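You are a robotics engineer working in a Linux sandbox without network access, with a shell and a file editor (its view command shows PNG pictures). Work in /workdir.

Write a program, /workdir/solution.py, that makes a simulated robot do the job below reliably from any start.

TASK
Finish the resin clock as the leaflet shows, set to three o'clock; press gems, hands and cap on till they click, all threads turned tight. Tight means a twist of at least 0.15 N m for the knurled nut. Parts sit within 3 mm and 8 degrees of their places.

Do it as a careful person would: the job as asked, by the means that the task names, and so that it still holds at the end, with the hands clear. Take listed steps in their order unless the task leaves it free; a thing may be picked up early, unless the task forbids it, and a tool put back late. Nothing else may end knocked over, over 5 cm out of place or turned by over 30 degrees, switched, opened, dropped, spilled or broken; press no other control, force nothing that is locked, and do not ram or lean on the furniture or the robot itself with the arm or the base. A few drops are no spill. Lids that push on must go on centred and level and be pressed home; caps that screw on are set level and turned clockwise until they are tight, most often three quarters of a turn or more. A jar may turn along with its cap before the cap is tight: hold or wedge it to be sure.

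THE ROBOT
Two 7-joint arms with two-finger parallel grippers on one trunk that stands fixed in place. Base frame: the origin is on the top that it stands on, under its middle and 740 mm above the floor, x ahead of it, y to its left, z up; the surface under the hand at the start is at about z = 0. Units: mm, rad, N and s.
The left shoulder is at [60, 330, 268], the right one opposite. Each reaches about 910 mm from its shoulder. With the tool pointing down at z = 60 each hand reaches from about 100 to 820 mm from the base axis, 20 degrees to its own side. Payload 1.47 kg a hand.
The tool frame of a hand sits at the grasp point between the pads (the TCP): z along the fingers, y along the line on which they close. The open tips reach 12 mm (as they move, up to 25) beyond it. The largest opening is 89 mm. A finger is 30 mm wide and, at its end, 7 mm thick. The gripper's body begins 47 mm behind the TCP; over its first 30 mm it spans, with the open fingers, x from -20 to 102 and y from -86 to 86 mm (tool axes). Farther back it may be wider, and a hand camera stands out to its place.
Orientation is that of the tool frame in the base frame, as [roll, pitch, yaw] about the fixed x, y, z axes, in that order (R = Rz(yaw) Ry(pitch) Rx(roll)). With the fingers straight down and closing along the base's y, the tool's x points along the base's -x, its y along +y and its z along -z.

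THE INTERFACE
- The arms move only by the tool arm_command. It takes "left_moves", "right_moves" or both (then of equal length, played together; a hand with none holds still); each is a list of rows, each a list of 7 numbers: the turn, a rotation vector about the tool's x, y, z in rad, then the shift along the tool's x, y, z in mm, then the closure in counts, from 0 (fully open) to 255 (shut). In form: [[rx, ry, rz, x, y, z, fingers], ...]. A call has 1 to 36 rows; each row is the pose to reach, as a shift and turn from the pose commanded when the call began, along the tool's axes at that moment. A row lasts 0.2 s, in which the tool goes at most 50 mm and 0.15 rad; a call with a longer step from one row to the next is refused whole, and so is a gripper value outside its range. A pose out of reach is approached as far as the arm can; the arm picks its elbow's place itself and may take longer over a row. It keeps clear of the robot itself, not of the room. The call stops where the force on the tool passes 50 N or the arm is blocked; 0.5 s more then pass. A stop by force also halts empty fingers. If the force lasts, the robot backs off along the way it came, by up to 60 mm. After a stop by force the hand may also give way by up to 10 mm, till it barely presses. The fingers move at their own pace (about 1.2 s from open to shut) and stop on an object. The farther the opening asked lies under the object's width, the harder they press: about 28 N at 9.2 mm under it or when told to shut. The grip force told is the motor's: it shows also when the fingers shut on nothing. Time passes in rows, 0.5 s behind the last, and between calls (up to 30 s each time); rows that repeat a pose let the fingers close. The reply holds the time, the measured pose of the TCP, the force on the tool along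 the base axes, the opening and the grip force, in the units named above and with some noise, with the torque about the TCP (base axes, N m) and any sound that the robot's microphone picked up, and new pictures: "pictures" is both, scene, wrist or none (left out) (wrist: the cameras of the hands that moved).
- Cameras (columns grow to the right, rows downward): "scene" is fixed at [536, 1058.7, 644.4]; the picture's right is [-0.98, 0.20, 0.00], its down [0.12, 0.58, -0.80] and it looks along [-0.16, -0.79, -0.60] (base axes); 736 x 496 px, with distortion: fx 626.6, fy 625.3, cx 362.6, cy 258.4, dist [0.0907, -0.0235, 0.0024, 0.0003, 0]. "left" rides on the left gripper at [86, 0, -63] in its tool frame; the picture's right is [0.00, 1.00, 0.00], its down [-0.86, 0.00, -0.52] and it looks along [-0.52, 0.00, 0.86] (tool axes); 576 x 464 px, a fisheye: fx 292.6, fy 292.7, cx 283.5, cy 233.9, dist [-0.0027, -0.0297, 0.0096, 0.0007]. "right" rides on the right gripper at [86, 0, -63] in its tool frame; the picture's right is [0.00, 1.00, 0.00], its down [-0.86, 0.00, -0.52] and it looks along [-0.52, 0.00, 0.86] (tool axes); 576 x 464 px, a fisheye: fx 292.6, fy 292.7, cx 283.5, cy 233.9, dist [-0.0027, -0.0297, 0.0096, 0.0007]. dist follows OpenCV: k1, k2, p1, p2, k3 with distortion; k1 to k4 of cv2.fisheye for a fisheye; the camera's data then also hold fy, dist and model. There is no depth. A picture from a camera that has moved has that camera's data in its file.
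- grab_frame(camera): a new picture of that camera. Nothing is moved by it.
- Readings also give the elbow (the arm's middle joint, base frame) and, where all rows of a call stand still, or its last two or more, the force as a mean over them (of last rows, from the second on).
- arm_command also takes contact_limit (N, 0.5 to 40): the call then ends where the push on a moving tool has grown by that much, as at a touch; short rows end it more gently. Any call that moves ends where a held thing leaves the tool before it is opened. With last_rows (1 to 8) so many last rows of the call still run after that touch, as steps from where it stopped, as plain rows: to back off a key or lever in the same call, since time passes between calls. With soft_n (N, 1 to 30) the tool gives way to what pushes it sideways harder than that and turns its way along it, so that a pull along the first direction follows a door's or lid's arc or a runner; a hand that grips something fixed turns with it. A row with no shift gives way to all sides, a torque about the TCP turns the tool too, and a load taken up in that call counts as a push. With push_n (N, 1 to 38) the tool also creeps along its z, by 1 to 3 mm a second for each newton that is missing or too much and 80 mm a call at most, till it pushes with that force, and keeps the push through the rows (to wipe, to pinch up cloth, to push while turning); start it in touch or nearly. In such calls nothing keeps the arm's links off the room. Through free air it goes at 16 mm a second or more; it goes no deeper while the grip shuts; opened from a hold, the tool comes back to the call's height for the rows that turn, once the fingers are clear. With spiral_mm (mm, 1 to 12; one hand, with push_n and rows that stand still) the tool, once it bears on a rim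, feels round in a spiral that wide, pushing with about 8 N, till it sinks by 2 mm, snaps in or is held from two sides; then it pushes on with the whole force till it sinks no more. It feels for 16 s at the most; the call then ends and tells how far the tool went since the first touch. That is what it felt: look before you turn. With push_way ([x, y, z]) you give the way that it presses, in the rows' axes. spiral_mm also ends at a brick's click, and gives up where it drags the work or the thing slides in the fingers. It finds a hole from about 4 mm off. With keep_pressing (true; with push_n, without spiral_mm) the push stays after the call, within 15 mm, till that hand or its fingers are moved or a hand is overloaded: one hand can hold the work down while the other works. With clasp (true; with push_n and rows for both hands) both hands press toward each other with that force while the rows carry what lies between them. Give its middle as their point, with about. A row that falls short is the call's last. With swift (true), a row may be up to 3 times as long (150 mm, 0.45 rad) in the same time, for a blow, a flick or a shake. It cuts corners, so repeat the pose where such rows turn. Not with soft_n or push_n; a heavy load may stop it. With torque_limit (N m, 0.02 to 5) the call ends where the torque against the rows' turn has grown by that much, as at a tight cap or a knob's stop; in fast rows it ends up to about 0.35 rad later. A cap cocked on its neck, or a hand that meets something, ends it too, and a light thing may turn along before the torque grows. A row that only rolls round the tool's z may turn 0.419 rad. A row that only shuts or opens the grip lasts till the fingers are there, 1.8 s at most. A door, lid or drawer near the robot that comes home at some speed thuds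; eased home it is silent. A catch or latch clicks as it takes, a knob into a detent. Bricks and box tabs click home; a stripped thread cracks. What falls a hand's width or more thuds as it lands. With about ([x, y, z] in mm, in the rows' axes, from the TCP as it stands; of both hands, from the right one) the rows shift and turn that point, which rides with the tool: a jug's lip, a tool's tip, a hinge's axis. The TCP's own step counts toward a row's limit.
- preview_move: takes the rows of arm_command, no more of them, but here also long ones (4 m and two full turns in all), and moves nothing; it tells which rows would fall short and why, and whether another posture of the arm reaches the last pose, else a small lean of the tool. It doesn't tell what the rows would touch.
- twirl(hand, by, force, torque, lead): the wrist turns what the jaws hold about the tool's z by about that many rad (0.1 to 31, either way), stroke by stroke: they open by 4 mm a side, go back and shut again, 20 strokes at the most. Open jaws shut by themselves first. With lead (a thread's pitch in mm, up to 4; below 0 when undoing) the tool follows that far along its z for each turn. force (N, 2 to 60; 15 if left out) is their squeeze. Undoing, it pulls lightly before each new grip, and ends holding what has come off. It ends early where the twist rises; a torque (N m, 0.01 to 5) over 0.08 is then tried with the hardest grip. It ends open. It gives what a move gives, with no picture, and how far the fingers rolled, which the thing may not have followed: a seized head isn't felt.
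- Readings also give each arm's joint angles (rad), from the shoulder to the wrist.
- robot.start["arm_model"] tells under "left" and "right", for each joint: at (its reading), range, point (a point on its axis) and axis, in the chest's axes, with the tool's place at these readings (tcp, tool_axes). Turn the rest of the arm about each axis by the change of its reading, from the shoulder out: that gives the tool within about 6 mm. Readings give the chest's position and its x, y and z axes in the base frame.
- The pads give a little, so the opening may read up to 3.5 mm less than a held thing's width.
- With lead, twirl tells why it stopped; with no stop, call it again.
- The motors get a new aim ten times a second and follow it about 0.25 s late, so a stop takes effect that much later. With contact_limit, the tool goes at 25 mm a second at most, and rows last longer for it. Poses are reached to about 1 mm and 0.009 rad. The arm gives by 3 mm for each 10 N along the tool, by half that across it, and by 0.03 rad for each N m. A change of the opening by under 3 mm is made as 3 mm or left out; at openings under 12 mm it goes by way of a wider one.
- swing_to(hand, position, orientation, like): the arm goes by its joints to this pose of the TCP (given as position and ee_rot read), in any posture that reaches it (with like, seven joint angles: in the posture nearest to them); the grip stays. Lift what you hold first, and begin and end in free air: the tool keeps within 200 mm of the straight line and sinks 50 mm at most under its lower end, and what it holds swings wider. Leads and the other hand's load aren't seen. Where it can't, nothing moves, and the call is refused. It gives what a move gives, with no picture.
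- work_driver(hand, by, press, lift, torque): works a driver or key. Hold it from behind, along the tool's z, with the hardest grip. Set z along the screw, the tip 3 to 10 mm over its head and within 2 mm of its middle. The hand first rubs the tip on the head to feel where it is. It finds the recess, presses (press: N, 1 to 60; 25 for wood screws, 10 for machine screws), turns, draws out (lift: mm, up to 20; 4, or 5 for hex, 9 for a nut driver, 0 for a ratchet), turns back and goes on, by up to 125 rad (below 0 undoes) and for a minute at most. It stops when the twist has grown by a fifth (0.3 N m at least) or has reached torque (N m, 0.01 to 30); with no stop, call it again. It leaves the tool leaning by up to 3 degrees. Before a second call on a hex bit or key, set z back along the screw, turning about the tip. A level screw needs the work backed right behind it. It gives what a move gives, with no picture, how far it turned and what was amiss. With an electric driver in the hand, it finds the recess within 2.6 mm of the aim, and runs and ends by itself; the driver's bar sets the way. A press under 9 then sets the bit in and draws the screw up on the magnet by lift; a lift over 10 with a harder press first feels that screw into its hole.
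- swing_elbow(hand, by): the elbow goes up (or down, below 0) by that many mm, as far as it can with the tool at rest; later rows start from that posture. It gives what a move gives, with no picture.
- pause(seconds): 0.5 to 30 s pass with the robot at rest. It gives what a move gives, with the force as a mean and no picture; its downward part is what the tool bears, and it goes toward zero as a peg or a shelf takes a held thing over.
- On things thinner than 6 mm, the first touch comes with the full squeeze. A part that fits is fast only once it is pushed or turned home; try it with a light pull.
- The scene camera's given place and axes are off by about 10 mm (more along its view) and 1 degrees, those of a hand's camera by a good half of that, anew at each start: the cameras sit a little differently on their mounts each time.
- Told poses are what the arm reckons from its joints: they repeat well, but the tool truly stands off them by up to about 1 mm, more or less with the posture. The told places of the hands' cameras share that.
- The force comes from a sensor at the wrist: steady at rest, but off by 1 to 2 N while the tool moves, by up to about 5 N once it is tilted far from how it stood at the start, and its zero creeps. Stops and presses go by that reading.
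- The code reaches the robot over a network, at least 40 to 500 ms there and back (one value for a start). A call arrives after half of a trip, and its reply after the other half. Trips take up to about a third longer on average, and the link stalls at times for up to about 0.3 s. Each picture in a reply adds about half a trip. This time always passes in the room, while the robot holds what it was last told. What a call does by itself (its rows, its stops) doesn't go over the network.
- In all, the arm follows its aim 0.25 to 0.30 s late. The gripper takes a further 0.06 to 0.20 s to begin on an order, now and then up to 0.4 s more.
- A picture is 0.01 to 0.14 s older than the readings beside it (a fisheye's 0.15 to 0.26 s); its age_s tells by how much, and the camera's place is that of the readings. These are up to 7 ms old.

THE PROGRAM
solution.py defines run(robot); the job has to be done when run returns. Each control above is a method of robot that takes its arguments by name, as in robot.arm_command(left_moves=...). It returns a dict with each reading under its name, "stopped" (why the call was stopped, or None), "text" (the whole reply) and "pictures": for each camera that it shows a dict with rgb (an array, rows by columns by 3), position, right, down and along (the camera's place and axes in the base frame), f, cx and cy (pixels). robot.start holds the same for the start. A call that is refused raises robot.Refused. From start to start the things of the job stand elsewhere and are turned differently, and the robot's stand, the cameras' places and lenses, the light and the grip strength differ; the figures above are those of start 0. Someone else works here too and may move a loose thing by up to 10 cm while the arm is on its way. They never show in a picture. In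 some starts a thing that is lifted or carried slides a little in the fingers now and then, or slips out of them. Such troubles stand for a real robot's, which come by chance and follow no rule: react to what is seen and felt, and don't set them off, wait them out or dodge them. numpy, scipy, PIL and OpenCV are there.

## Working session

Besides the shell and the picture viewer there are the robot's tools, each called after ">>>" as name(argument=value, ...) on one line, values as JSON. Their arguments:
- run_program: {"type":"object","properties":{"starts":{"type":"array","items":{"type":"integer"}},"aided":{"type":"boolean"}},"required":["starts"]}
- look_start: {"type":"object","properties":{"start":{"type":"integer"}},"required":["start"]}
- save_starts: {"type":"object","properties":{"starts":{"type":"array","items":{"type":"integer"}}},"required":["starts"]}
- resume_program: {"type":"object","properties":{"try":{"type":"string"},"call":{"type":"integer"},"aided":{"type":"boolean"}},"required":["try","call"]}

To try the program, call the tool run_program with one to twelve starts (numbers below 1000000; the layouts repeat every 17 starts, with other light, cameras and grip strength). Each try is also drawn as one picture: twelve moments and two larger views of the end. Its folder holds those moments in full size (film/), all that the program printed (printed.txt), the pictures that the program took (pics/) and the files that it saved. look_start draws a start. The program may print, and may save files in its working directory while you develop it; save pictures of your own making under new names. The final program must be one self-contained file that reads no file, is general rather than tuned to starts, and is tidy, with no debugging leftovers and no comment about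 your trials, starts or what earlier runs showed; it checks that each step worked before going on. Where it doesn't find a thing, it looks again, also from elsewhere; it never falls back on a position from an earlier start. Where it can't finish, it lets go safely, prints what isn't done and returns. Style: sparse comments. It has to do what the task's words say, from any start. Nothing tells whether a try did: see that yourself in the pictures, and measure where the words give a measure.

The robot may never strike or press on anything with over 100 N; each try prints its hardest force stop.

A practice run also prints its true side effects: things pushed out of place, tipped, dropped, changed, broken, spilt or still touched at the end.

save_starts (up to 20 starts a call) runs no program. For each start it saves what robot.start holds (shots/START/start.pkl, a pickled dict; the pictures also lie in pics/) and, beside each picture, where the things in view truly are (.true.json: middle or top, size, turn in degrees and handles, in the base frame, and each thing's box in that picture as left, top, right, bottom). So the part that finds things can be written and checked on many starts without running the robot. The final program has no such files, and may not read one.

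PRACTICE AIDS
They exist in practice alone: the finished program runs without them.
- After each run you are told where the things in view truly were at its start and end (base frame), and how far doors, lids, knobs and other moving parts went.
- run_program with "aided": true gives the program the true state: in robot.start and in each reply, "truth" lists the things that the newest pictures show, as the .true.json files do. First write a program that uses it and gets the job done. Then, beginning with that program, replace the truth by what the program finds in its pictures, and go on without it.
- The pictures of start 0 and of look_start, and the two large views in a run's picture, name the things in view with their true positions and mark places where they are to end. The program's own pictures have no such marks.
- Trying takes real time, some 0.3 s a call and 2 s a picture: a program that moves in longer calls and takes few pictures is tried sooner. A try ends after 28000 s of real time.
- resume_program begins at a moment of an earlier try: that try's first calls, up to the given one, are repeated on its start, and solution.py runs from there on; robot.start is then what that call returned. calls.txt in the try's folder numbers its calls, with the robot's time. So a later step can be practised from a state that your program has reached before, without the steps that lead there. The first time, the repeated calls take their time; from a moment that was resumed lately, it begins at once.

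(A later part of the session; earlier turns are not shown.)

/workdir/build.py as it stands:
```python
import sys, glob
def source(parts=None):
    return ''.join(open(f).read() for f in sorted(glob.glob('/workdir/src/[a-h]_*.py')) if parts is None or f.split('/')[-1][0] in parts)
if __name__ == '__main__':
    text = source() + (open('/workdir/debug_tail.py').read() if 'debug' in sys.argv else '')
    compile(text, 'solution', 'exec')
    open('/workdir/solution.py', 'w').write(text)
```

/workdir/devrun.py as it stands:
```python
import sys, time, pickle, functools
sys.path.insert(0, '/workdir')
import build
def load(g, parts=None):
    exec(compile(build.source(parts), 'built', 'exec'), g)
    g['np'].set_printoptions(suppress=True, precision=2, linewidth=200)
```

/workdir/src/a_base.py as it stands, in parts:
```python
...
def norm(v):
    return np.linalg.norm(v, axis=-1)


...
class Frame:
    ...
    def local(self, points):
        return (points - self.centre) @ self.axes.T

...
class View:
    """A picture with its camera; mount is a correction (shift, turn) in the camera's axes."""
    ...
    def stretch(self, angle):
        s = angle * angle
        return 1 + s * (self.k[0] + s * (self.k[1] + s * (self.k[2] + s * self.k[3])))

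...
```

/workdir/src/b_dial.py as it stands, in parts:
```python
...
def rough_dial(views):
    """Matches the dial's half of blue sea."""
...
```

```bash
cd /workdir; cat src/e_look.py src/f_hand.py src/g_job.py
```

```text
class Scout:
    """Moves the hands through free air and keeps track of where things are."""

    def __init__(self, rig):
        self.rig, self.room = rig, None
        self.parked, self.dials = set(), {}

    def go(self, arm, tip, R, skip=None):
        """Travels to a pose and tells whether the hand got there."""
        for _ in range(2):
            path = self.room.path(arm, tip, R, skip)
            if path and arm.follow(path):
                return True
            if not path or self.rig.reply['stopped']:
                break
            self.rig.call('swing_elbow', hand=arm.side, by=200)
        return norm(arm.tip - tip) < 4 and np.linalg.norm(arm.R - R) < 0.1

    def go_best(self, arm, poses, scores, skip=None):
        """Travels to the best pose that can be reached and returns its index, or None."""
        return next((i for i in self.room.ranked(arm, poses, scores, skip) if self.go(arm, *poses[i], skip)), None)

    def park(self, arm):
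        if arm in self.parked:
            return
        poses, scores = [], []
        for angle, twist in itertools.product(np.radians(np.arange(-130, 131, 10)), (-1.5, 0, 1.5)):
            tip = at_height(arm.shoulder + 270 * heading(angle), 500)
            poses.append((tip, tool(angle + np.pi + twist)))
            scores.append(min(apart(tip, self.room.dial.centre), 1.5 * apart(tip, [0, 0])) / 20 - 2 * abs(angle))
        scores = np.where(np.minimum(*self.room.clearance(arm, poses, OPEN)) > 50, scores, -np.inf)
        if self.go_best(arm, poses, scores) is None:
            raise Trouble(f'no place to rest the {arm.side} hand')
        self.rig.call('swing_elbow', hand=arm.side, by=200)
        self.parked.add(arm)

    def use(self, arm):
        """Clears the way for an arm and returns the views taken if its camera had to be calibrated first."""
        for other in self.rig.arms:
            if other is not arm:
                self.park(other)
        self.parked.discard(arm)
        return self.calibrate(arm) if arm.mount is None else []

    def look_at(self, arm, point, distance, unlike=(), skip=None, slant=0.0):
        poses, scores = self.room.vantages(arm, point, distance, unlike, skip, slant)
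        return None if self.go_best(arm, poses, scores, skip) is None else arm.look()

    def find_dial(self):
        views = [View(picture) for picture in self.rig.robot.start['pictures'].values()]
        dial = rough_dial(views)
        for arm in self.rig.arms:
            arm.move(at_height(arm.tip, 320), arm.R)
        for arm, swing in itertools.product(self.rig.arms, (0.0, 1.5, -1.5)):
            if dial is None:
                arm.move(np.array([300, 200 * SIDE[arm.side], 320]), tool(np.pi + swing))
                views.append(arm.look())
                dial = rough_dial(views)
        if dial is None:
            raise Trouble('the dial was not found')
        self.room = Room(self.rig.arms, dial)
        self.rig.arms.sort(key=lambda arm: apart(arm.shoulder, dial.centre))

    def calibrate(self, arm):
        """Finds the mount and the colour cast of the arm's camera and returns the views taken for it."""
        dial, views = self.room.dial, []
        out = bearing(dial.centre - arm.shoulder)
        middle = arm.shoulder + np.clip(apart(dial.centre, arm.shoulder), 300, 560) * heading(out)
        for stops in (((2.3, 0, 280), (2.3, 70, 140), (0.8, -70, 140), (-0.8, 70, 140), (-2.3, -70, 140)),
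                      ((-1.5, 50, 190), (0, 0, 110), (1.5, -50, 190))):
            for twist, aside, height in stops:
                self.go(arm, at_height(middle + aside * dial.axes[0], height), tool(out + np.pi + twist * SIDE[arm.side]))
                views.append(arm.look())
            result = calibrate(views, dial)
            if result:
                arm.mount, dial = result
                self.dials[arm] = dial
                self.room.dial = self.dials[self.rig.arms[0]]
                views = [View(view.picture, arm.mount) for view in views]
                sky = plane(dial.point(-35, 60, 0), 15, 3.0, DIAL_Z)
                arm.balance = 210 / np.median(np.vstack([view.sample(sky)[view.shows(sky)] for view in views]), 0)
                return [View(view.picture, arm.mount, arm.balance) for view in views]
        raise Trouble(f'the {arm.side} camera could not be calibrated')

    def survey(self, thorough=False):
        """Looks over the whole table and lists the loose parts anew."""
        places = [(-340, -140), (-320, 130), (0, -200), (330, -140), (330, 120)]
        places += [(-540, 0), (540, 0), (-200, -330), (200, -330), (0, 0), (0, 150)] * thorough
        points, views = [self.room.dial.point(right, up, 0) for right, up in places], []
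        for arm in self.rig.arms[::-1] if thorough else self.rig.arms[:1]:
            mine = [p for p in points if not thorough or arm is min(self.rig.arms, key=lambda a: abs(apart(a.shoulder, p) - 480))]
            views += self.use(arm) if mine else []
            for point in sorted(mine, key=lambda p: wrap(bearing(p - arm.shoulder))):
                point = arm.shoulder + np.clip(apart(point, arm.shoulder), 200, 660) * unit(point - arm.shoulder)
                views += self.views_of(arm, point, 230)
        self.room.find_furniture(views)
        self.room.parts = self.room.spot(views, self.room.dial.point(0, -60, 0), 660 if thorough else 560)

    def views_of(self, arm, point, distance):
        views = []
        for _ in range(2):
            views += filter(None, [self.look_at(arm, point, distance, views)])
        return views

    def note(self, views, place, half):
        """Adds what the views show around a place to the list of parts and returns it."""
        seen = self.room.spot(views, place, half) if views else []
        seen = [part for part in seen if apart(part.middle, place) < half]
        self.room.parts = [old for old in self.room.parts if not any(
            new.kind.colour == old.kind.colour and new.covers(old.middle) for new in seen)] + seen
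        return seen

    def search(self, arm, place):
        """Looks from higher up for what has strayed from a place."""
        self.note(self.views_of(arm, at_height(place, 0), 210), place, 220)

    def examine(self, arm, part):
        """Looks closely till it is clear how a part lies; None if it isn't there."""
        views, colour, place, found = [], part.kind.colour, part.middle, None
        self.room.parts.remove(part)
        while len(views) < 5 and not (found and found.margin > 40):
            view = self.look_at(arm, place, 55, views, slant=-0.2)
            if view is None:
                break
            views.append(view)
            if len(views) == 2:
                near = [other for other in self.note(views, place, 60) if other.kind.colour == colour]
                if not near:
                    return None
                part = min(near, key=lambda other: apart(other.middle, place))
                self.room.parts.remove(part)
                place = part.middle
            if len(views) >= 2:
                found = identify(views, place, [part.kind], self.room.floors(place))
        if len(views) == 1:
            found = identify(views, place, [part.kind], self.room.floors(place))
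        if found and found.plausible():
            self.room.parts.append(found)
            return found
        return None


class Grip:
    """A way to take a part and the change of lean that sets it down as wanted."""

    def __init__(self, part, yaw, lean, across, swing=0.0, square=True):
        self.part, self.lean, self.swing, self.square = part, lean, swing, square
        self.R = tool(yaw, lean)
        rested = Part(part.kind, 0, 0, 0, part.tilt - abs(swing), 0)
        limits = [(height - across * np.sin(a) - 15 * abs(np.sin(a)) - 1.2) / np.cos(a)
                  for height, a in ((part.middle[2] - part.floor, lean), (rested.middle[2], lean + swing))]
        self.depth = min(part.kind.depth, *limits)
        self.tip = part.middle + self.R @ [-across, 0, self.depth]
        self.score = 5 * (self.depth - part.kind.depth) - 0.8 * abs(across)
        self.opening = part.kind.width + 10


def plain_grips(part):
    """Grips that keep a part as it lies."""
    for angle, lean, across in itertools.product(around(24), (0, 0.2, -0.2, 0.4, -0.4), (0, 4, -4, 8, -8)):
        if part.kind is ROSETTE:
            if across or abs(wrap(angle, np.pi / 4)) > 0.01:
                continue
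            angle += np.pi / 8
        skew = abs(np.sin(angle)) * (part.kind.bladed or np.sin(part.tilt) > 0.01)
        grip = Grip(part, part.yaw + angle, lean, across, square=skew < 0.3 or part.kind.bladed)
        grip.score -= 40 * abs(lean) + 12 * (lean != 0) + 30 * skew + 12 * (part.kind.bladed and np.cos(angle) > 0)
        if not (part.kind.bladed and skew > 0.75):
            yield grip


def turning_grips(part):
    """Leaning grips with which a part can be set down upright, or at least on its side."""
    change = part.tilt if part.tilt < 1.65 else part.tilt - np.pi / 2
    for yaw, way, across in itertools.product(part.yaw + around(16 if np.sin(part.tilt) < 0.01 else 1), (1, -1), range(-10, 11)):
        for steep in np.arange(0.3, 1.06, 0.125):
            lean = steep if way > 0 else steep - change
            if -0.7 < steep - change <= 0.2:
                grip = Grip(part, yaw + (way < 0) * np.pi, lean, across, -way * change)
                grip.score += 0.7 * abs(across)
                yield grip


class Handler(Scout):
    """Takes parts and sets them down."""

    def choose(self, arm, grips):
        """The best of the grips that leaves room for the fingers and can be reached, or None."""
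        grips = [grip for grip in grips if grip.depth > -1.5]
        if not grips:
            return None
        part, poses = grips[0].part, [(grip.tip, grip.R) for grip in grips]
        shut, rest = self.room.clearance(arm, poses, part.kind.width, part)
        wide, narrow = (np.minimum(shut, self.room.clearance(arm, poses, part.kind.width + play, part)[0]) for play in (12, 6))
        hover = [(tip - HOVER * R[:, 2], R) for tip, R in poses]
        rest = np.minimum.reduce([rest, *self.room.clearance(arm, hover, part.kind.width + 12, part)])
        fingers = np.maximum(wide, narrow - 1.5)
        scores = np.minimum(fingers, 4) * 5 + np.minimum(rest, 20) + [grip.score for grip in grips]
        scores = np.where((fingers > -3) & (rest > 3), scores, -np.inf)
        for i in self.room.ranked(arm, poses, scores, part):
            grips[i].opening = part.kind.width + (12 if wide[i] > min(2, narrow[i] - 1.5) else 6)
            return grips[i]
        return None

    def touch(self, arm, tip, R, force=4.0):
        """Creeps toward a pose till something is felt; returns the way left."""
        arm.move(tip, R, step=1.5, contact_limit=force)
        return float(norm(arm.tip - tip))

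    def take(self, arm, grip):
        """Grips a part and lifts it; tells whether the hand holds it."""
        part, R = grip.part, grip.R
        arm.opening = grip.opening
        if not self.go(arm, grip.tip - HOVER * R[:, 2], R, part):
            return False
        patch = Patch(arm.look(), part.middle, part.kind)
        seen = polish(part.shifted(0, 0, 0), [patch], (1.5, 0.7, 0.3))
        if patch.match(seen) < 0.2 or apart(seen.middle, part.middle) > 4:
            return False
        shift = (seen.middle - part.middle) * 0.6
        tip = grip.tip + shift
        if arm.move(tip - 16 * R[:, 2], R, step=10, contact_limit=8):
            arm.settle(tip - 16 * R[:, 2], R)
            if self.touch(arm, tip, R, 5) < 3:
                arm.settle(tip, R)
                arm.grip(SHUT)
                middle = arm.R.T @ (part.middle + shift - arm.tip) * [1, 0, 1]
                arm.load = Load(part.kind, middle, arm.R.T @ part.R, arm.gap, grip)
                self.room.parts.remove(part)
                if 6 < arm.gap < part.kind.width + (2 if grip.square else 6):
                    arm.move(arm.tip + 25 * UP, R, step=8)
                    return arm.holds()
        self.let_go(arm, grip.opening)
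        return False

    def let_go(self, arm, opening):
        arm.grip(opening)
        arm.load = None
        arm.move(arm.tip - 30 * arm.R[:, 2], arm.R, step=8)

    def free_places(self, arm, kind):
        """Places on the bare table with room around them, and how handy each is."""
        main = self.rig.arms[0]
        points = plane(self.room.dial.centre, 560, 35.0, 10).reshape(-1, 3)
        right, up, _ = self.room.dial.local(points).T
        room = self.room.distance(arm, points) - kind.length
        merit = np.minimum(room, 70) / 4 - sum(np.abs(apart(points, a.shoulder) - 430) for a in {arm, main}) / 12
        merit = np.where((room > 25) & (np.abs(right) < 560) & (up > -330) & (self.room.floor(points) == 0), merit, -np.inf)
        best = np.argsort(-merit)[:25]
        return points[best], merit[best]

    def set_down(self, arm):
        """Sets the load down in the open, placed well for the next grip."""
        load, main = arm.load, self.rig.arms[0]
        grip, kind = load.grip, load.kind
        parts, poses, scores = [], [], []
        for (place, merit), yaw in itertools.product(zip(*self.free_places(arm, kind)), around(12)):
            R = tool(yaw, grip.lean + grip.swing)
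            axes = R @ load.turn
            tilt = grip.part.tilt - abs(grip.swing)
            parts.append(Part(kind, *place[:2], bearing(axes[:, 2] if np.sin(tilt) > 0.01 else axes[:, 0] * np.cos(tilt)), tilt, 0))
            poses.append((parts[-1].middle - R @ load.middle, R))
            scores.append(merit - self.rig.chance.random())
        nexts = [(part.middle, tool(part.yaw, 1.0) if np.sin(part.tilt) > 0.01 else tool(part.yaw + np.pi)) for part in parts]
        room = np.minimum(*self.room.clearance(arm, poses, kind.width + 14))
        if np.sin(tilt) > 0.01 or kind.bladed:
            room = np.minimum(room, self.room.clearance(main, nexts, kind.width + 12)[1] + 12)
            scores = np.array(scores) - [main.strain(*pose) + 4 * abs(main.twist(pose[0], split(pose[1])[0])) for pose in nexts]
        for i in self.room.ranked(arm, poses, np.where(room > 0, scores + np.minimum(room, 20), -np.inf)):
            tip, R = poses[i]
            if self.go(arm, tip + 20 * UP, R) and arm.holds():
                arm.settle(tip + 6 * UP, R)
                arm.move(tip - 4 * UP, R, step=0.7, contact_limit=2.5)
                self.let_go(arm, kind.width + 14)
                self.room.parts.append(parts[i])
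                return
            if not arm.holds():
                return self.recover(arm)
        raise Trouble(f'no place to set the {kind.name} down')

    def recover(self, arm):
        """Looks for a part that has left the fingers."""
        arm.load, arm.opening = None, OPEN
        self.search(arm, arm.tip)


class Step:
    """A part's place on the clock: the height of its foot when seated and when it first meets its seat."""

    def __init__(self, kind, seat, entry, hour=None, straddle=None):
        self.kind, self.seat, self.entry, self.hour, self.straddle = kind, seat, entry, hour, straddle
        self.is_gem = kind in GEMS.values()
        self.name = f'{kind.name} at {hour}' if hour else kind.name

    def part(self, dial):
        place = dial.holes()[self.hour % 12] if self.is_gem else dial.centre
        return Part(self.kind, *place[:2], dial.toward(self.hour or 12), 0.0, self.seat)


HOURS = {'black': (12, 3, 6, 9), 'red': (1, 2), 'orange': (4, 5), 'purple': (10, 11), 'green': (7, 8)}
STEPS = [Step(GEMS[colour], DIAL_Z - 8, DIAL_Z, hour, SHUT) for colour, hours in HOURS.items() for hour in hours] + [
    Step(ROSETTE, DIAL_Z, SPINDLE_TOP), Step(NUT, 44.5, SPINDLE_TOP), Step(HOUR_HAND, 51, SPINDLE_TOP, 3, 10),
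    Step(MINUTE_HAND, 61, SPINDLE_TOP, 12, 9), Step(CAP, 70, SPINDLE_TOP, None, SHUT)]


class Job(Handler):
    def seatings(self, arm, step, middle, turned, lean):
        """Poses that hold a load in its place on the clock, and how good each is."""
        goal = step.part(self.dials[arm])
        held = bearing((tool(0, lean) @ turned)[:, 0])
        yaws = goal.yaw - held + around(1 if step.kind.bladed else 8 if step.kind is ROSETTE else 24)
        poses = [(goal.middle - tool(yaw, lean) @ middle, tool(yaw, lean)) for yaw in yaws]
        room = self.room.clearance(arm, poses, step.kind.width + 12)[1]
        scores = np.minimum(room, 30) - [5 * abs(arm.twist(tip, yaw)) for (tip, _), yaw in zip(poses, yaws)]
        return poses, np.where(room > 3, scores, -np.inf)

    def fetch(self, step):
        """One move toward holding an upright part for a step; returns the arm once it does."""
        main = self.rig.arms[0]
        for thorough in (False, True):
            if not any(part.kind is step.kind for part in self.room.parts):
                self.survey(thorough)
        parts = [part for part in self.room.parts if part.kind is step.kind]
        if not parts:
            raise Trouble(f'the {step.kind.name} was not found')
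        part = max(parts, key=lambda part: part.match + 0.2 * self.rig.chance.random())
        for arm in self.rig.arms:
            if arm is not main and apart(arm.shoulder, part.middle) > 760:
                continue
            self.use(arm)
            arm.opening = OPEN
            place, part = part.middle, self.examine(arm, part)
            if part is None:
                return self.search(arm, place)
            if part.kind is not step.kind:
                return None
            grip = (part.tilt and self.choose(arm, turning_grips(part))) or self.choose(arm, plain_grips(part))
            if grip:
                break
        else:
            part.match -= 0.3
            return None
        if not self.take(arm, grip):
            return self.recover(arm) if arm.load else None
        if part.tilt == 0 and (step.is_gem or grip.lean == 0):
            return arm
        return self.set_down(arm)

    def find_hole(self, arm, hour, R):
        """Where a hole is now, since the dial has play on its stand."""
        expected = self.dials[arm].holes()[hour % 12]
        if self.go(arm, at_height(expected + 30 * heading(split(R)[0]), 75), R):
            view = arm.look()
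            spots = view.hit(dark_spots(view, expected, 20), DIAL_Z)
            if len(spots) and apart(spots, expected).min() < 8:
                return spots[apart(spots, expected).argmin()]
        return expected

    def insert(self, arm, step, tip, R):
        """Lowers the load into its seat and tells whether it went in."""
        above = tip + (step.entry - step.seat + 4) * UP
        if not (self.go(arm, above + 8 * UP, R) and arm.holds()):
            return False
        arm.settle(above, R, 0.4)
        for _ in range(3):
            self.touch(arm, at_height(arm.tip, tip[2] - 3), R)
            if self.rig.clicked or arm.tip[2] - tip[2] < (0 if step.straddle is not None else 2):
                break
            start = arm.tip[2]
            arm.stay(2, push_n=14 if step.is_gem else 9, spiral_mm=4, push_way=(arm.R.T @ -UP).tolist())
            if self.rig.clicked or arm.tip[2] - tip[2] < 4 or start - arm.tip[2] < 1.5:
                break
        return self.rig.clicked or arm.tip[2] - tip[2] < min(5, step.entry - step.seat - 2.5)

    def press(self, arm, step, place):
        """Presses a part home with the fingertips and tells whether it clicked."""
        top, yaw = at_height(place, step.seat + step.kind.height), split(arm.R)[0]
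        above = at_height(top, max(top[2] + 12, step.entry + 6))
        poses = [(above, tool(yaw + angle)) for angle in around(8)]
        arm.opening = step.straddle
        scores = np.minimum(self.room.clearance(arm, poses, 10)[1], 20) - 5 * np.abs(wrap(around(8)))
        if self.go_best(arm, poses, scores) is None:
            return False
        R = tool(split(arm.R)[0])
        arm.settle(above, R, 0.4)
        self.touch(arm, top - 3 * UP, R)
        for force in (14, 22, 30, 38):
            if not self.rig.clicked:
                arm.stay(5, push_n=force)
        for _ in range(6):
            if not self.rig.clicked and not self.rig.reply['stopped'] and norm(arm.read('wrist_force')) < 45:
                arm.move(arm.tip - UP, arm.R)
        arm.move(at_height(arm.tip, top[2] + 8), R, step=4)
        self.let_go(arm, 30)
        return self.rig.clicked

    def tighten(self, arm):
        """Turns the nut down till it is tight, with the fingertips clear of the rosette."""
        place, rolled = arm.tip, 0.0
        for _ in range(8):
            reply = self.rig.call('twirl', hand=arm.side, by=4 * np.pi, torque=0.25, lead=0.75)
            arm.opening = arm.gap
            rolled += reply['fingers rolled']
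            if 'rose to the torque' in reply['text']:
                return rolled > 6 * np.pi
            arm.settle(at_height(place, max(arm.tip[2], 45.3)), tool(split(arm.R)[0]))
        return False

    def mount(self, arm, step):
        """Puts the load in its place and makes it fast; tells whether that worked."""
        load, goal = arm.load, step.part(self.dials[arm])
        poses, scores = self.seatings(arm, step, load.middle, load.turn, load.grip.lean)
        index = next(self.room.ranked(arm, poses, scores), None)
        self.rig.clicked = False
        for attempt in range(0 if index is None else 2):
            tip, R = poses[index]
            if step.is_gem:
                tip = tip + (self.find_hole(arm, step.hour, R) - goal.middle) * [1, 1, 0]
            if arm.holds() and self.insert(arm, step, tip, R):
                break
            if not arm.holds():
                return self.recover(arm)
            arm.move(at_height(arm.tip, tip[2] + step.entry - step.seat + 12), R, step=5)
        else:
            return self.set_down(arm)
        place = arm.tip + arm.R @ load.middle
        fast = self.tighten(arm) if step.kind is NUT else step.straddle is None or self.rig.clicked
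        self.let_go(arm, max(step.kind.width + 12, arm.gap))
        return fast or (step.straddle is not None and self.press(arm, step, place))

    def work(self, todo):
        self.find_dial()
        self.survey()
        while todo:
            step = todo[0]
            for _ in range(12):
                arm = self.fetch(step)
                if arm and self.mount(arm, step):
                    break
            else:
                raise Trouble(f'the {step.name} would not go on')
            self.room.mounted.append(todo.pop(0).part(self.room.dial))

    def withdraw(self):
        for arm in self.rig.arms:
            if arm.tip[2] < 200:
                arm.move(at_height(arm.tip, 200), arm.R)


def run(robot):
    job, todo = Job(Rig(robot)), list(STEPS)
    try:
        job.work(todo)
    except (Trouble, robot.Refused) as trouble:
        print(f'Stopped: {trouble}. Not done: {", ".join(step.name for step in todo)}.')
    job.withdraw()
```

```bash
cd /workdir; ls runs runs/023_start12 runs/023_start12/pics runs/022_start12 start0/pics; cat mont.py; cat runs/023_start12/printed.txt | head -50
```

```text
runs:
002_start13
003_start13
004_start13
005_start13
006_start12
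007_start12
008_start12
009_start12
010_start12
011_start12
012_start12
013_start12
014_start12
015_start12
016_start16
017_start16
018_start16
019_start16
020_start16
021_start0
021_start11
021_start13
021_start2
021_start4
021_start5
021_start6
021_start7
022_start12
022_start16
023_start12

runs/022_start12:
calls.txt
cases.pkl
film
film.png
log.txt
pics
printed.txt
solution.py

runs/023_start12:
calls.txt
film
film.png
pics
printed.txt
solution.py

runs/023_start12/pics:
000_left.json
000_left.png
000_right.json
000_right.png
000_scene.json
000_scene.png
006_right.json
006_right.png
008_right.json
008_right.png
010_right.json
010_right.png
015_right.json
015_right.png
017_right.json
017_right.png
018_right.json
018_right.png

start0/pics:
000_left.json
000_left.png
000_right.json
000_right.png
000_scene.json
000_scene.png
import cv2,numpy as np,sys
def mont(files,out,cols=3,scale=1.0,crop=None):
    ims=[]
    for f in files:
        im=cv2.imread(f) if isinstance(f,str) else f
        if crop: im=im[crop[1]:crop[3],crop[0]:crop[2]]
        im=cv2.resize(im,None,fx=scale,fy=scale,interpolation=cv2.INTER_CUBIC)
        if isinstance(f,str): cv2.putText(im,f.split('/')[-1][:-4],(5,18),0,.6,(0,255,255),1)
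        ims.append(im)
    h=max(i.shape[0] for i in ims); w=max(i.shape[1] for i in ims)
    ims=[cv2.copyMakeBorder(i,0,h-i.shape[0],0,w-i.shape[1],0) for i in ims]
    while len(ims)%cols: ims.append(np.zeros_like(ims[0]))
    cv2.imwrite(out,np.vstack([np.hstack(ims[i:i+cols]) for i in range(0,len(ims),cols)]))
if __name__=='__main__':
    crop=None if sys.argv[4]=='-' else [int(x) for x in sys.argv[4].split(',')]
    mont(sys.argv[5:],sys.argv[1],int(sys.argv[2]),float(sys.argv[3]),crop)
False [ 438.86 -204.12  313.02]
False [ 438.8  -203.96  313.02]
False [ 438.8  -203.96  313.02]
stops so far: 1, the hardest at 56 N [ 491.19 -164.23  405.48]
stops so far: 1, the hardest at 56 N [ 491.28 -163.73  405.67]
stops so far: 1, the hardest at 56 N [ 493.3  -166.14  399.16]
```

```bash
cd /workdir; python3 mont.py v/m.png 3 0.8 - runs/023_start12/pics/0{06,08,10,15,17,18}_right.png; cat runs/023_start12/calls.txt | cut -c1-200; cat runs/023_start12/solution.py | tail -25
```

```text
1 1.4 s arm_command
2 2.5 s arm_command
3 4.5 s arm_command
4 7.3 s arm_command
5 8.1 s arm_command
6 8.9 s arm_command
7 9.7 s arm_command
8 10.6 s arm_command
9 11.4 s arm_command
10 15.5 s arm_command
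11 18.5 s arm_command
12 20.1 s arm_command
13 21.5 s arm_command
14 22.8 s arm_command
15 24.0 s arm_command
import sys; sys.path.insert(0, '/workdir')
import devrun
devrun.load(globals(), 'abcde')
def run(robot):
    rig = Rig(robot); sc = Scout(rig); sc.find_dial()
    arm = rig.arms[0]; d = sc.room.dial
    out = bearing(d.centre - arm.shoulder)
    arm.move(at_height(arm.shoulder + 380*heading(out), 300), tool(out))
    for k,(a,lean) in enumerate(((0,-.7),(0,-1.3),(.5*-SIDE[arm.side],-1.3))):
        ok = arm.move(at_height(arm.shoulder + 440*heading(out+a), 340), tool(out+a+np.pi, -lean)); print(ok, arm.tip)
        if k: 
            R=arm.R
            for s in (1,2,3):
                rows=[[0,0,0.35*i*SIDE[arm.side],0,0,0,0] for i in (1,2,3)]
        arm.look()
    arm.move(at_height(arm.shoulder + 400*heading(out), 340), tool(out+np.pi, 0))
    arm.move(at_height(arm.shoulder + 470*heading(out), 400), tool(out+np.pi, 1.0)); 
    arm.move(at_height(arm.shoulder + 470*heading(out), 400), tool(out+np.pi, 1.6)); 
    for k in range(3):
        arm.command([[0,0,-.35*i*SIDE[arm.side],0,0,0,0] for i in (1,2,3)], look=True); print(rig.reply['text'][-200:].split('\n')[-1], arm.tip)
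```

View /workdir/v/m.png

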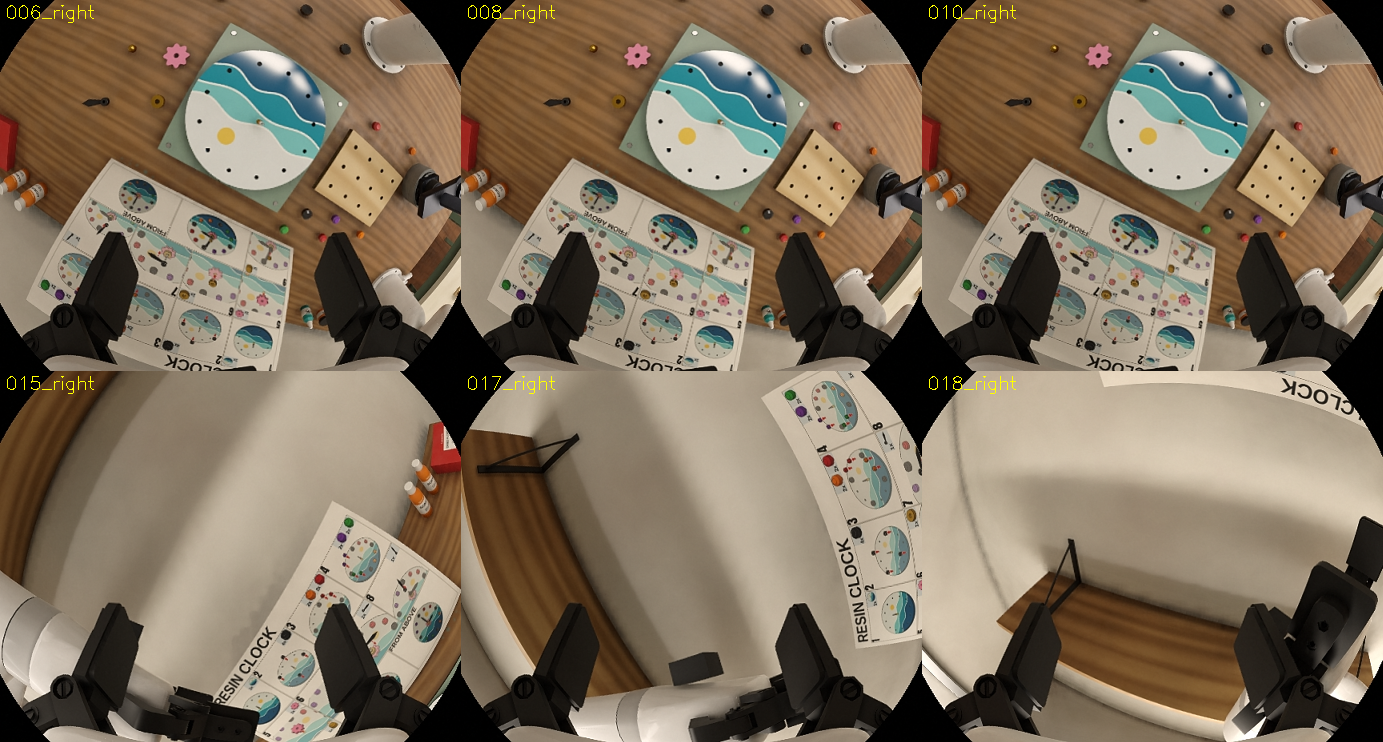

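View /workdir/runs/023_start12/pics/000_scene.png

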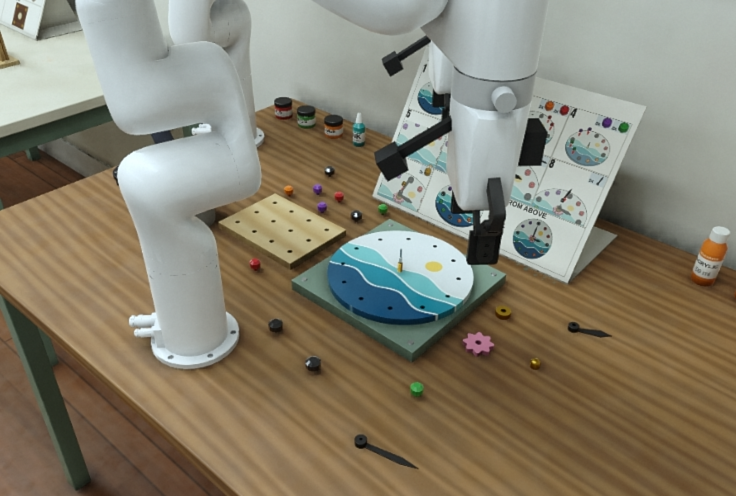

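```bash
cd /workdir; cat devrun.py; cat dev.py | head -40; cat > t5.py <<'E'
import devrun, json
devrun.load(globals(),'abcde')
def pic(path):
    d=json.load(open(path+'.json')); d['rgb']=cv2.imread(path+'.png')[...,::-1].copy(); return d
print(json.load(open('runs/023_start12/pics/017_right.json')))
E
python3 t5.py
```

```text
import sys, time, pickle, functools
sys.path.insert(0, '/workdir')
import build
def load(g, parts=None):
    exec(compile(build.source(parts), 'built', 'exec'), g)
    g['np'].set_printoptions(suppress=True, precision=2, linewidth=200)
import numpy as np
def brief(r, h, tag=''):
    skip = ('chest', 'elbow', 'joint', 'ee_rot', 'wrist_force')
    other = 'right' if h == 'left' else 'left'
    print(tag, ' | '.join(l.replace(h + '_', '').replace('wrist_','').replace('finger_','') for l in r['text'].split('\n') if not any(k in l.split(':')[0] for k in skip) and not l.startswith(other + '_')).replace('the commanded pose now lies on the row\'s line, as far along as the tool got','').replace('the force on the tool changed by as much as was asked','touch'))
import json, cv2, glob, pickle
def pic(f):
    f=f.replace('.png','')
    d=json.load(open(f+'.json')); d['rgb']=cv2.imread(f+'.png')[...,::-1].copy(); return d
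{'position': [442.7, -266.0, 357.6], 'right': [-0.1518, 0.4807, -0.8636], 'down': [-0.7933, 0.4619, 0.3966], 'along': [0.5895, 0.7454, 0.3113], 'f': 292.6, 'cx': 283.5, 'cy': 233.9, 'fy': 292.7, 'dist': [-0.0027, -0.0297, 0.0096, 0.0007], 'model': 'fisheye', 'age_s': 0.172}
```

```bash
cd /workdir; cat > t5.py <<'E'
import devrun, json
devrun.load(globals(),'abcde')
from devrun import pic
import pickle
T=pickle.load(open('truth.pkl','rb'))
print([ (t['name'],t['centre'],t['yaw']) for t in T[12]][:4] if isinstance(T,dict) else type(T))
def ray(v,px):
    q=(np.array(px,float)-v.centre)/v.focal; r=norm(q); a=r
    for _ in range(10): a=r/v.stretch(a)
    return v.R@np.r_[q*np.sin(a)/r,np.cos(a)]
views=[View(pic(f'runs/023_start12/pics/{n}')) for n in ('000_scene','000_left','000_right')]
d=rough_dial(views); print(d.centre, np.degrees(d.yaw))
for name,wall,front in (('017_right',[(538,440),(600,640),(640,710)],[(470,560),(500,650),(545,730)]),('018_right',[(1060,570),(1150,605),(1230,625)],[(1010,628),(1120,695),(1200,720)])):
    v=View(pic('runs/023_start12/pics/'+name)); x0=461 if name[:3]=='017' else 922
    for px in wall:
        r=ray(v,((px[0]-x0)/.8,(px[1]-371)/.8)); l=d.local(v.p); lr=d.axes@r
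        w=l+lr*(410-l[1])/lr[1]; print('wall',w)
    for px in front:
        r=ray(v,((px[0]-x0)/.8,(px[1]-371)/.8)); lr=d.axes@r
        print('front',l+lr*(w[2]-l[2])/lr[2])
print(d.local(np.array([310,80,430.])))
E
python3 t5.py; grep -n -i "blocked" runs/022_start12/log.txt | head -5
```

```text
5:    . #3 5 l   [345.9  51.8 430.7] F [-0.1  0.1  0.2] g 88.7 stopped in row 8 (left hand): the arm was blocked; the commanded pose is now the measured one
6:    . #4 6 l   [334.9  53.6 430. ] F [-0.1  0.4 -0.2] g 88.7 stopped in row 3 (left hand): the arm was blocked; the commanded pose is now the measured one
7:    . #5 8 l   [319.9  71.5 430.1] F [0.1 0.1 0.1] g 88.7 stopped in row 4 (left hand): the arm was blocked; the commanded pose is now the measured one
8:    . #6 9 l   [318.8  78.6 429.8] F [ 0.  -0.2  0.1] g 88.7 stopped in row 3 (left hand): the arm was blocked; the commanded pose is now the measured one
9:    . #7 10 l   [311.8  82.5 428.9] F [ 0.2 -0.1  0.2] g 88.7 stopped in row 4 (left hand): the arm was blocked; the commanded pose is now the measured oneTraceback (most recent call last):
  File "/workdir/t5.py", line 3, in <module>
    from devrun import pic
ImportError: cannot import name 'pic' from 'devrun' (/workdir/devrun.py)
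```

```bash
cd /workdir; sed -i 's/from devrun import pic/from dev import pic/' t5.py; python3 t5.py
```

```text
[('pink rosette', [477.0, -366.0, 4.0], 74.0), ('red gem', [136.0, -163.0, 11.0], -23.0), ('red gem', [284.0, 53.0, 11.0], -152.0), ('black gem', [234.0, -403.0, 11.0], 77.0)]
[ 365. -220.    0.] 45.0
wall [458.68 410.   692.23]
wall [-49.26 410.   777.53]
wall [-293.12  410.    815.29]
front [238.83 208.18 815.29]
front [ 59.03 185.27 815.29]
front [-114.54  155.99  815.29]
wall [419.77 410.   672.61]
wall [158.52 410.   699.05]
wall [-30.48 410.   697.06]
front [421.7  200.05 697.06]
front [123.79 180.95 697.06]
front [-17.68 182.2  697.06]
[-251.02  173.24  430.  ]
```

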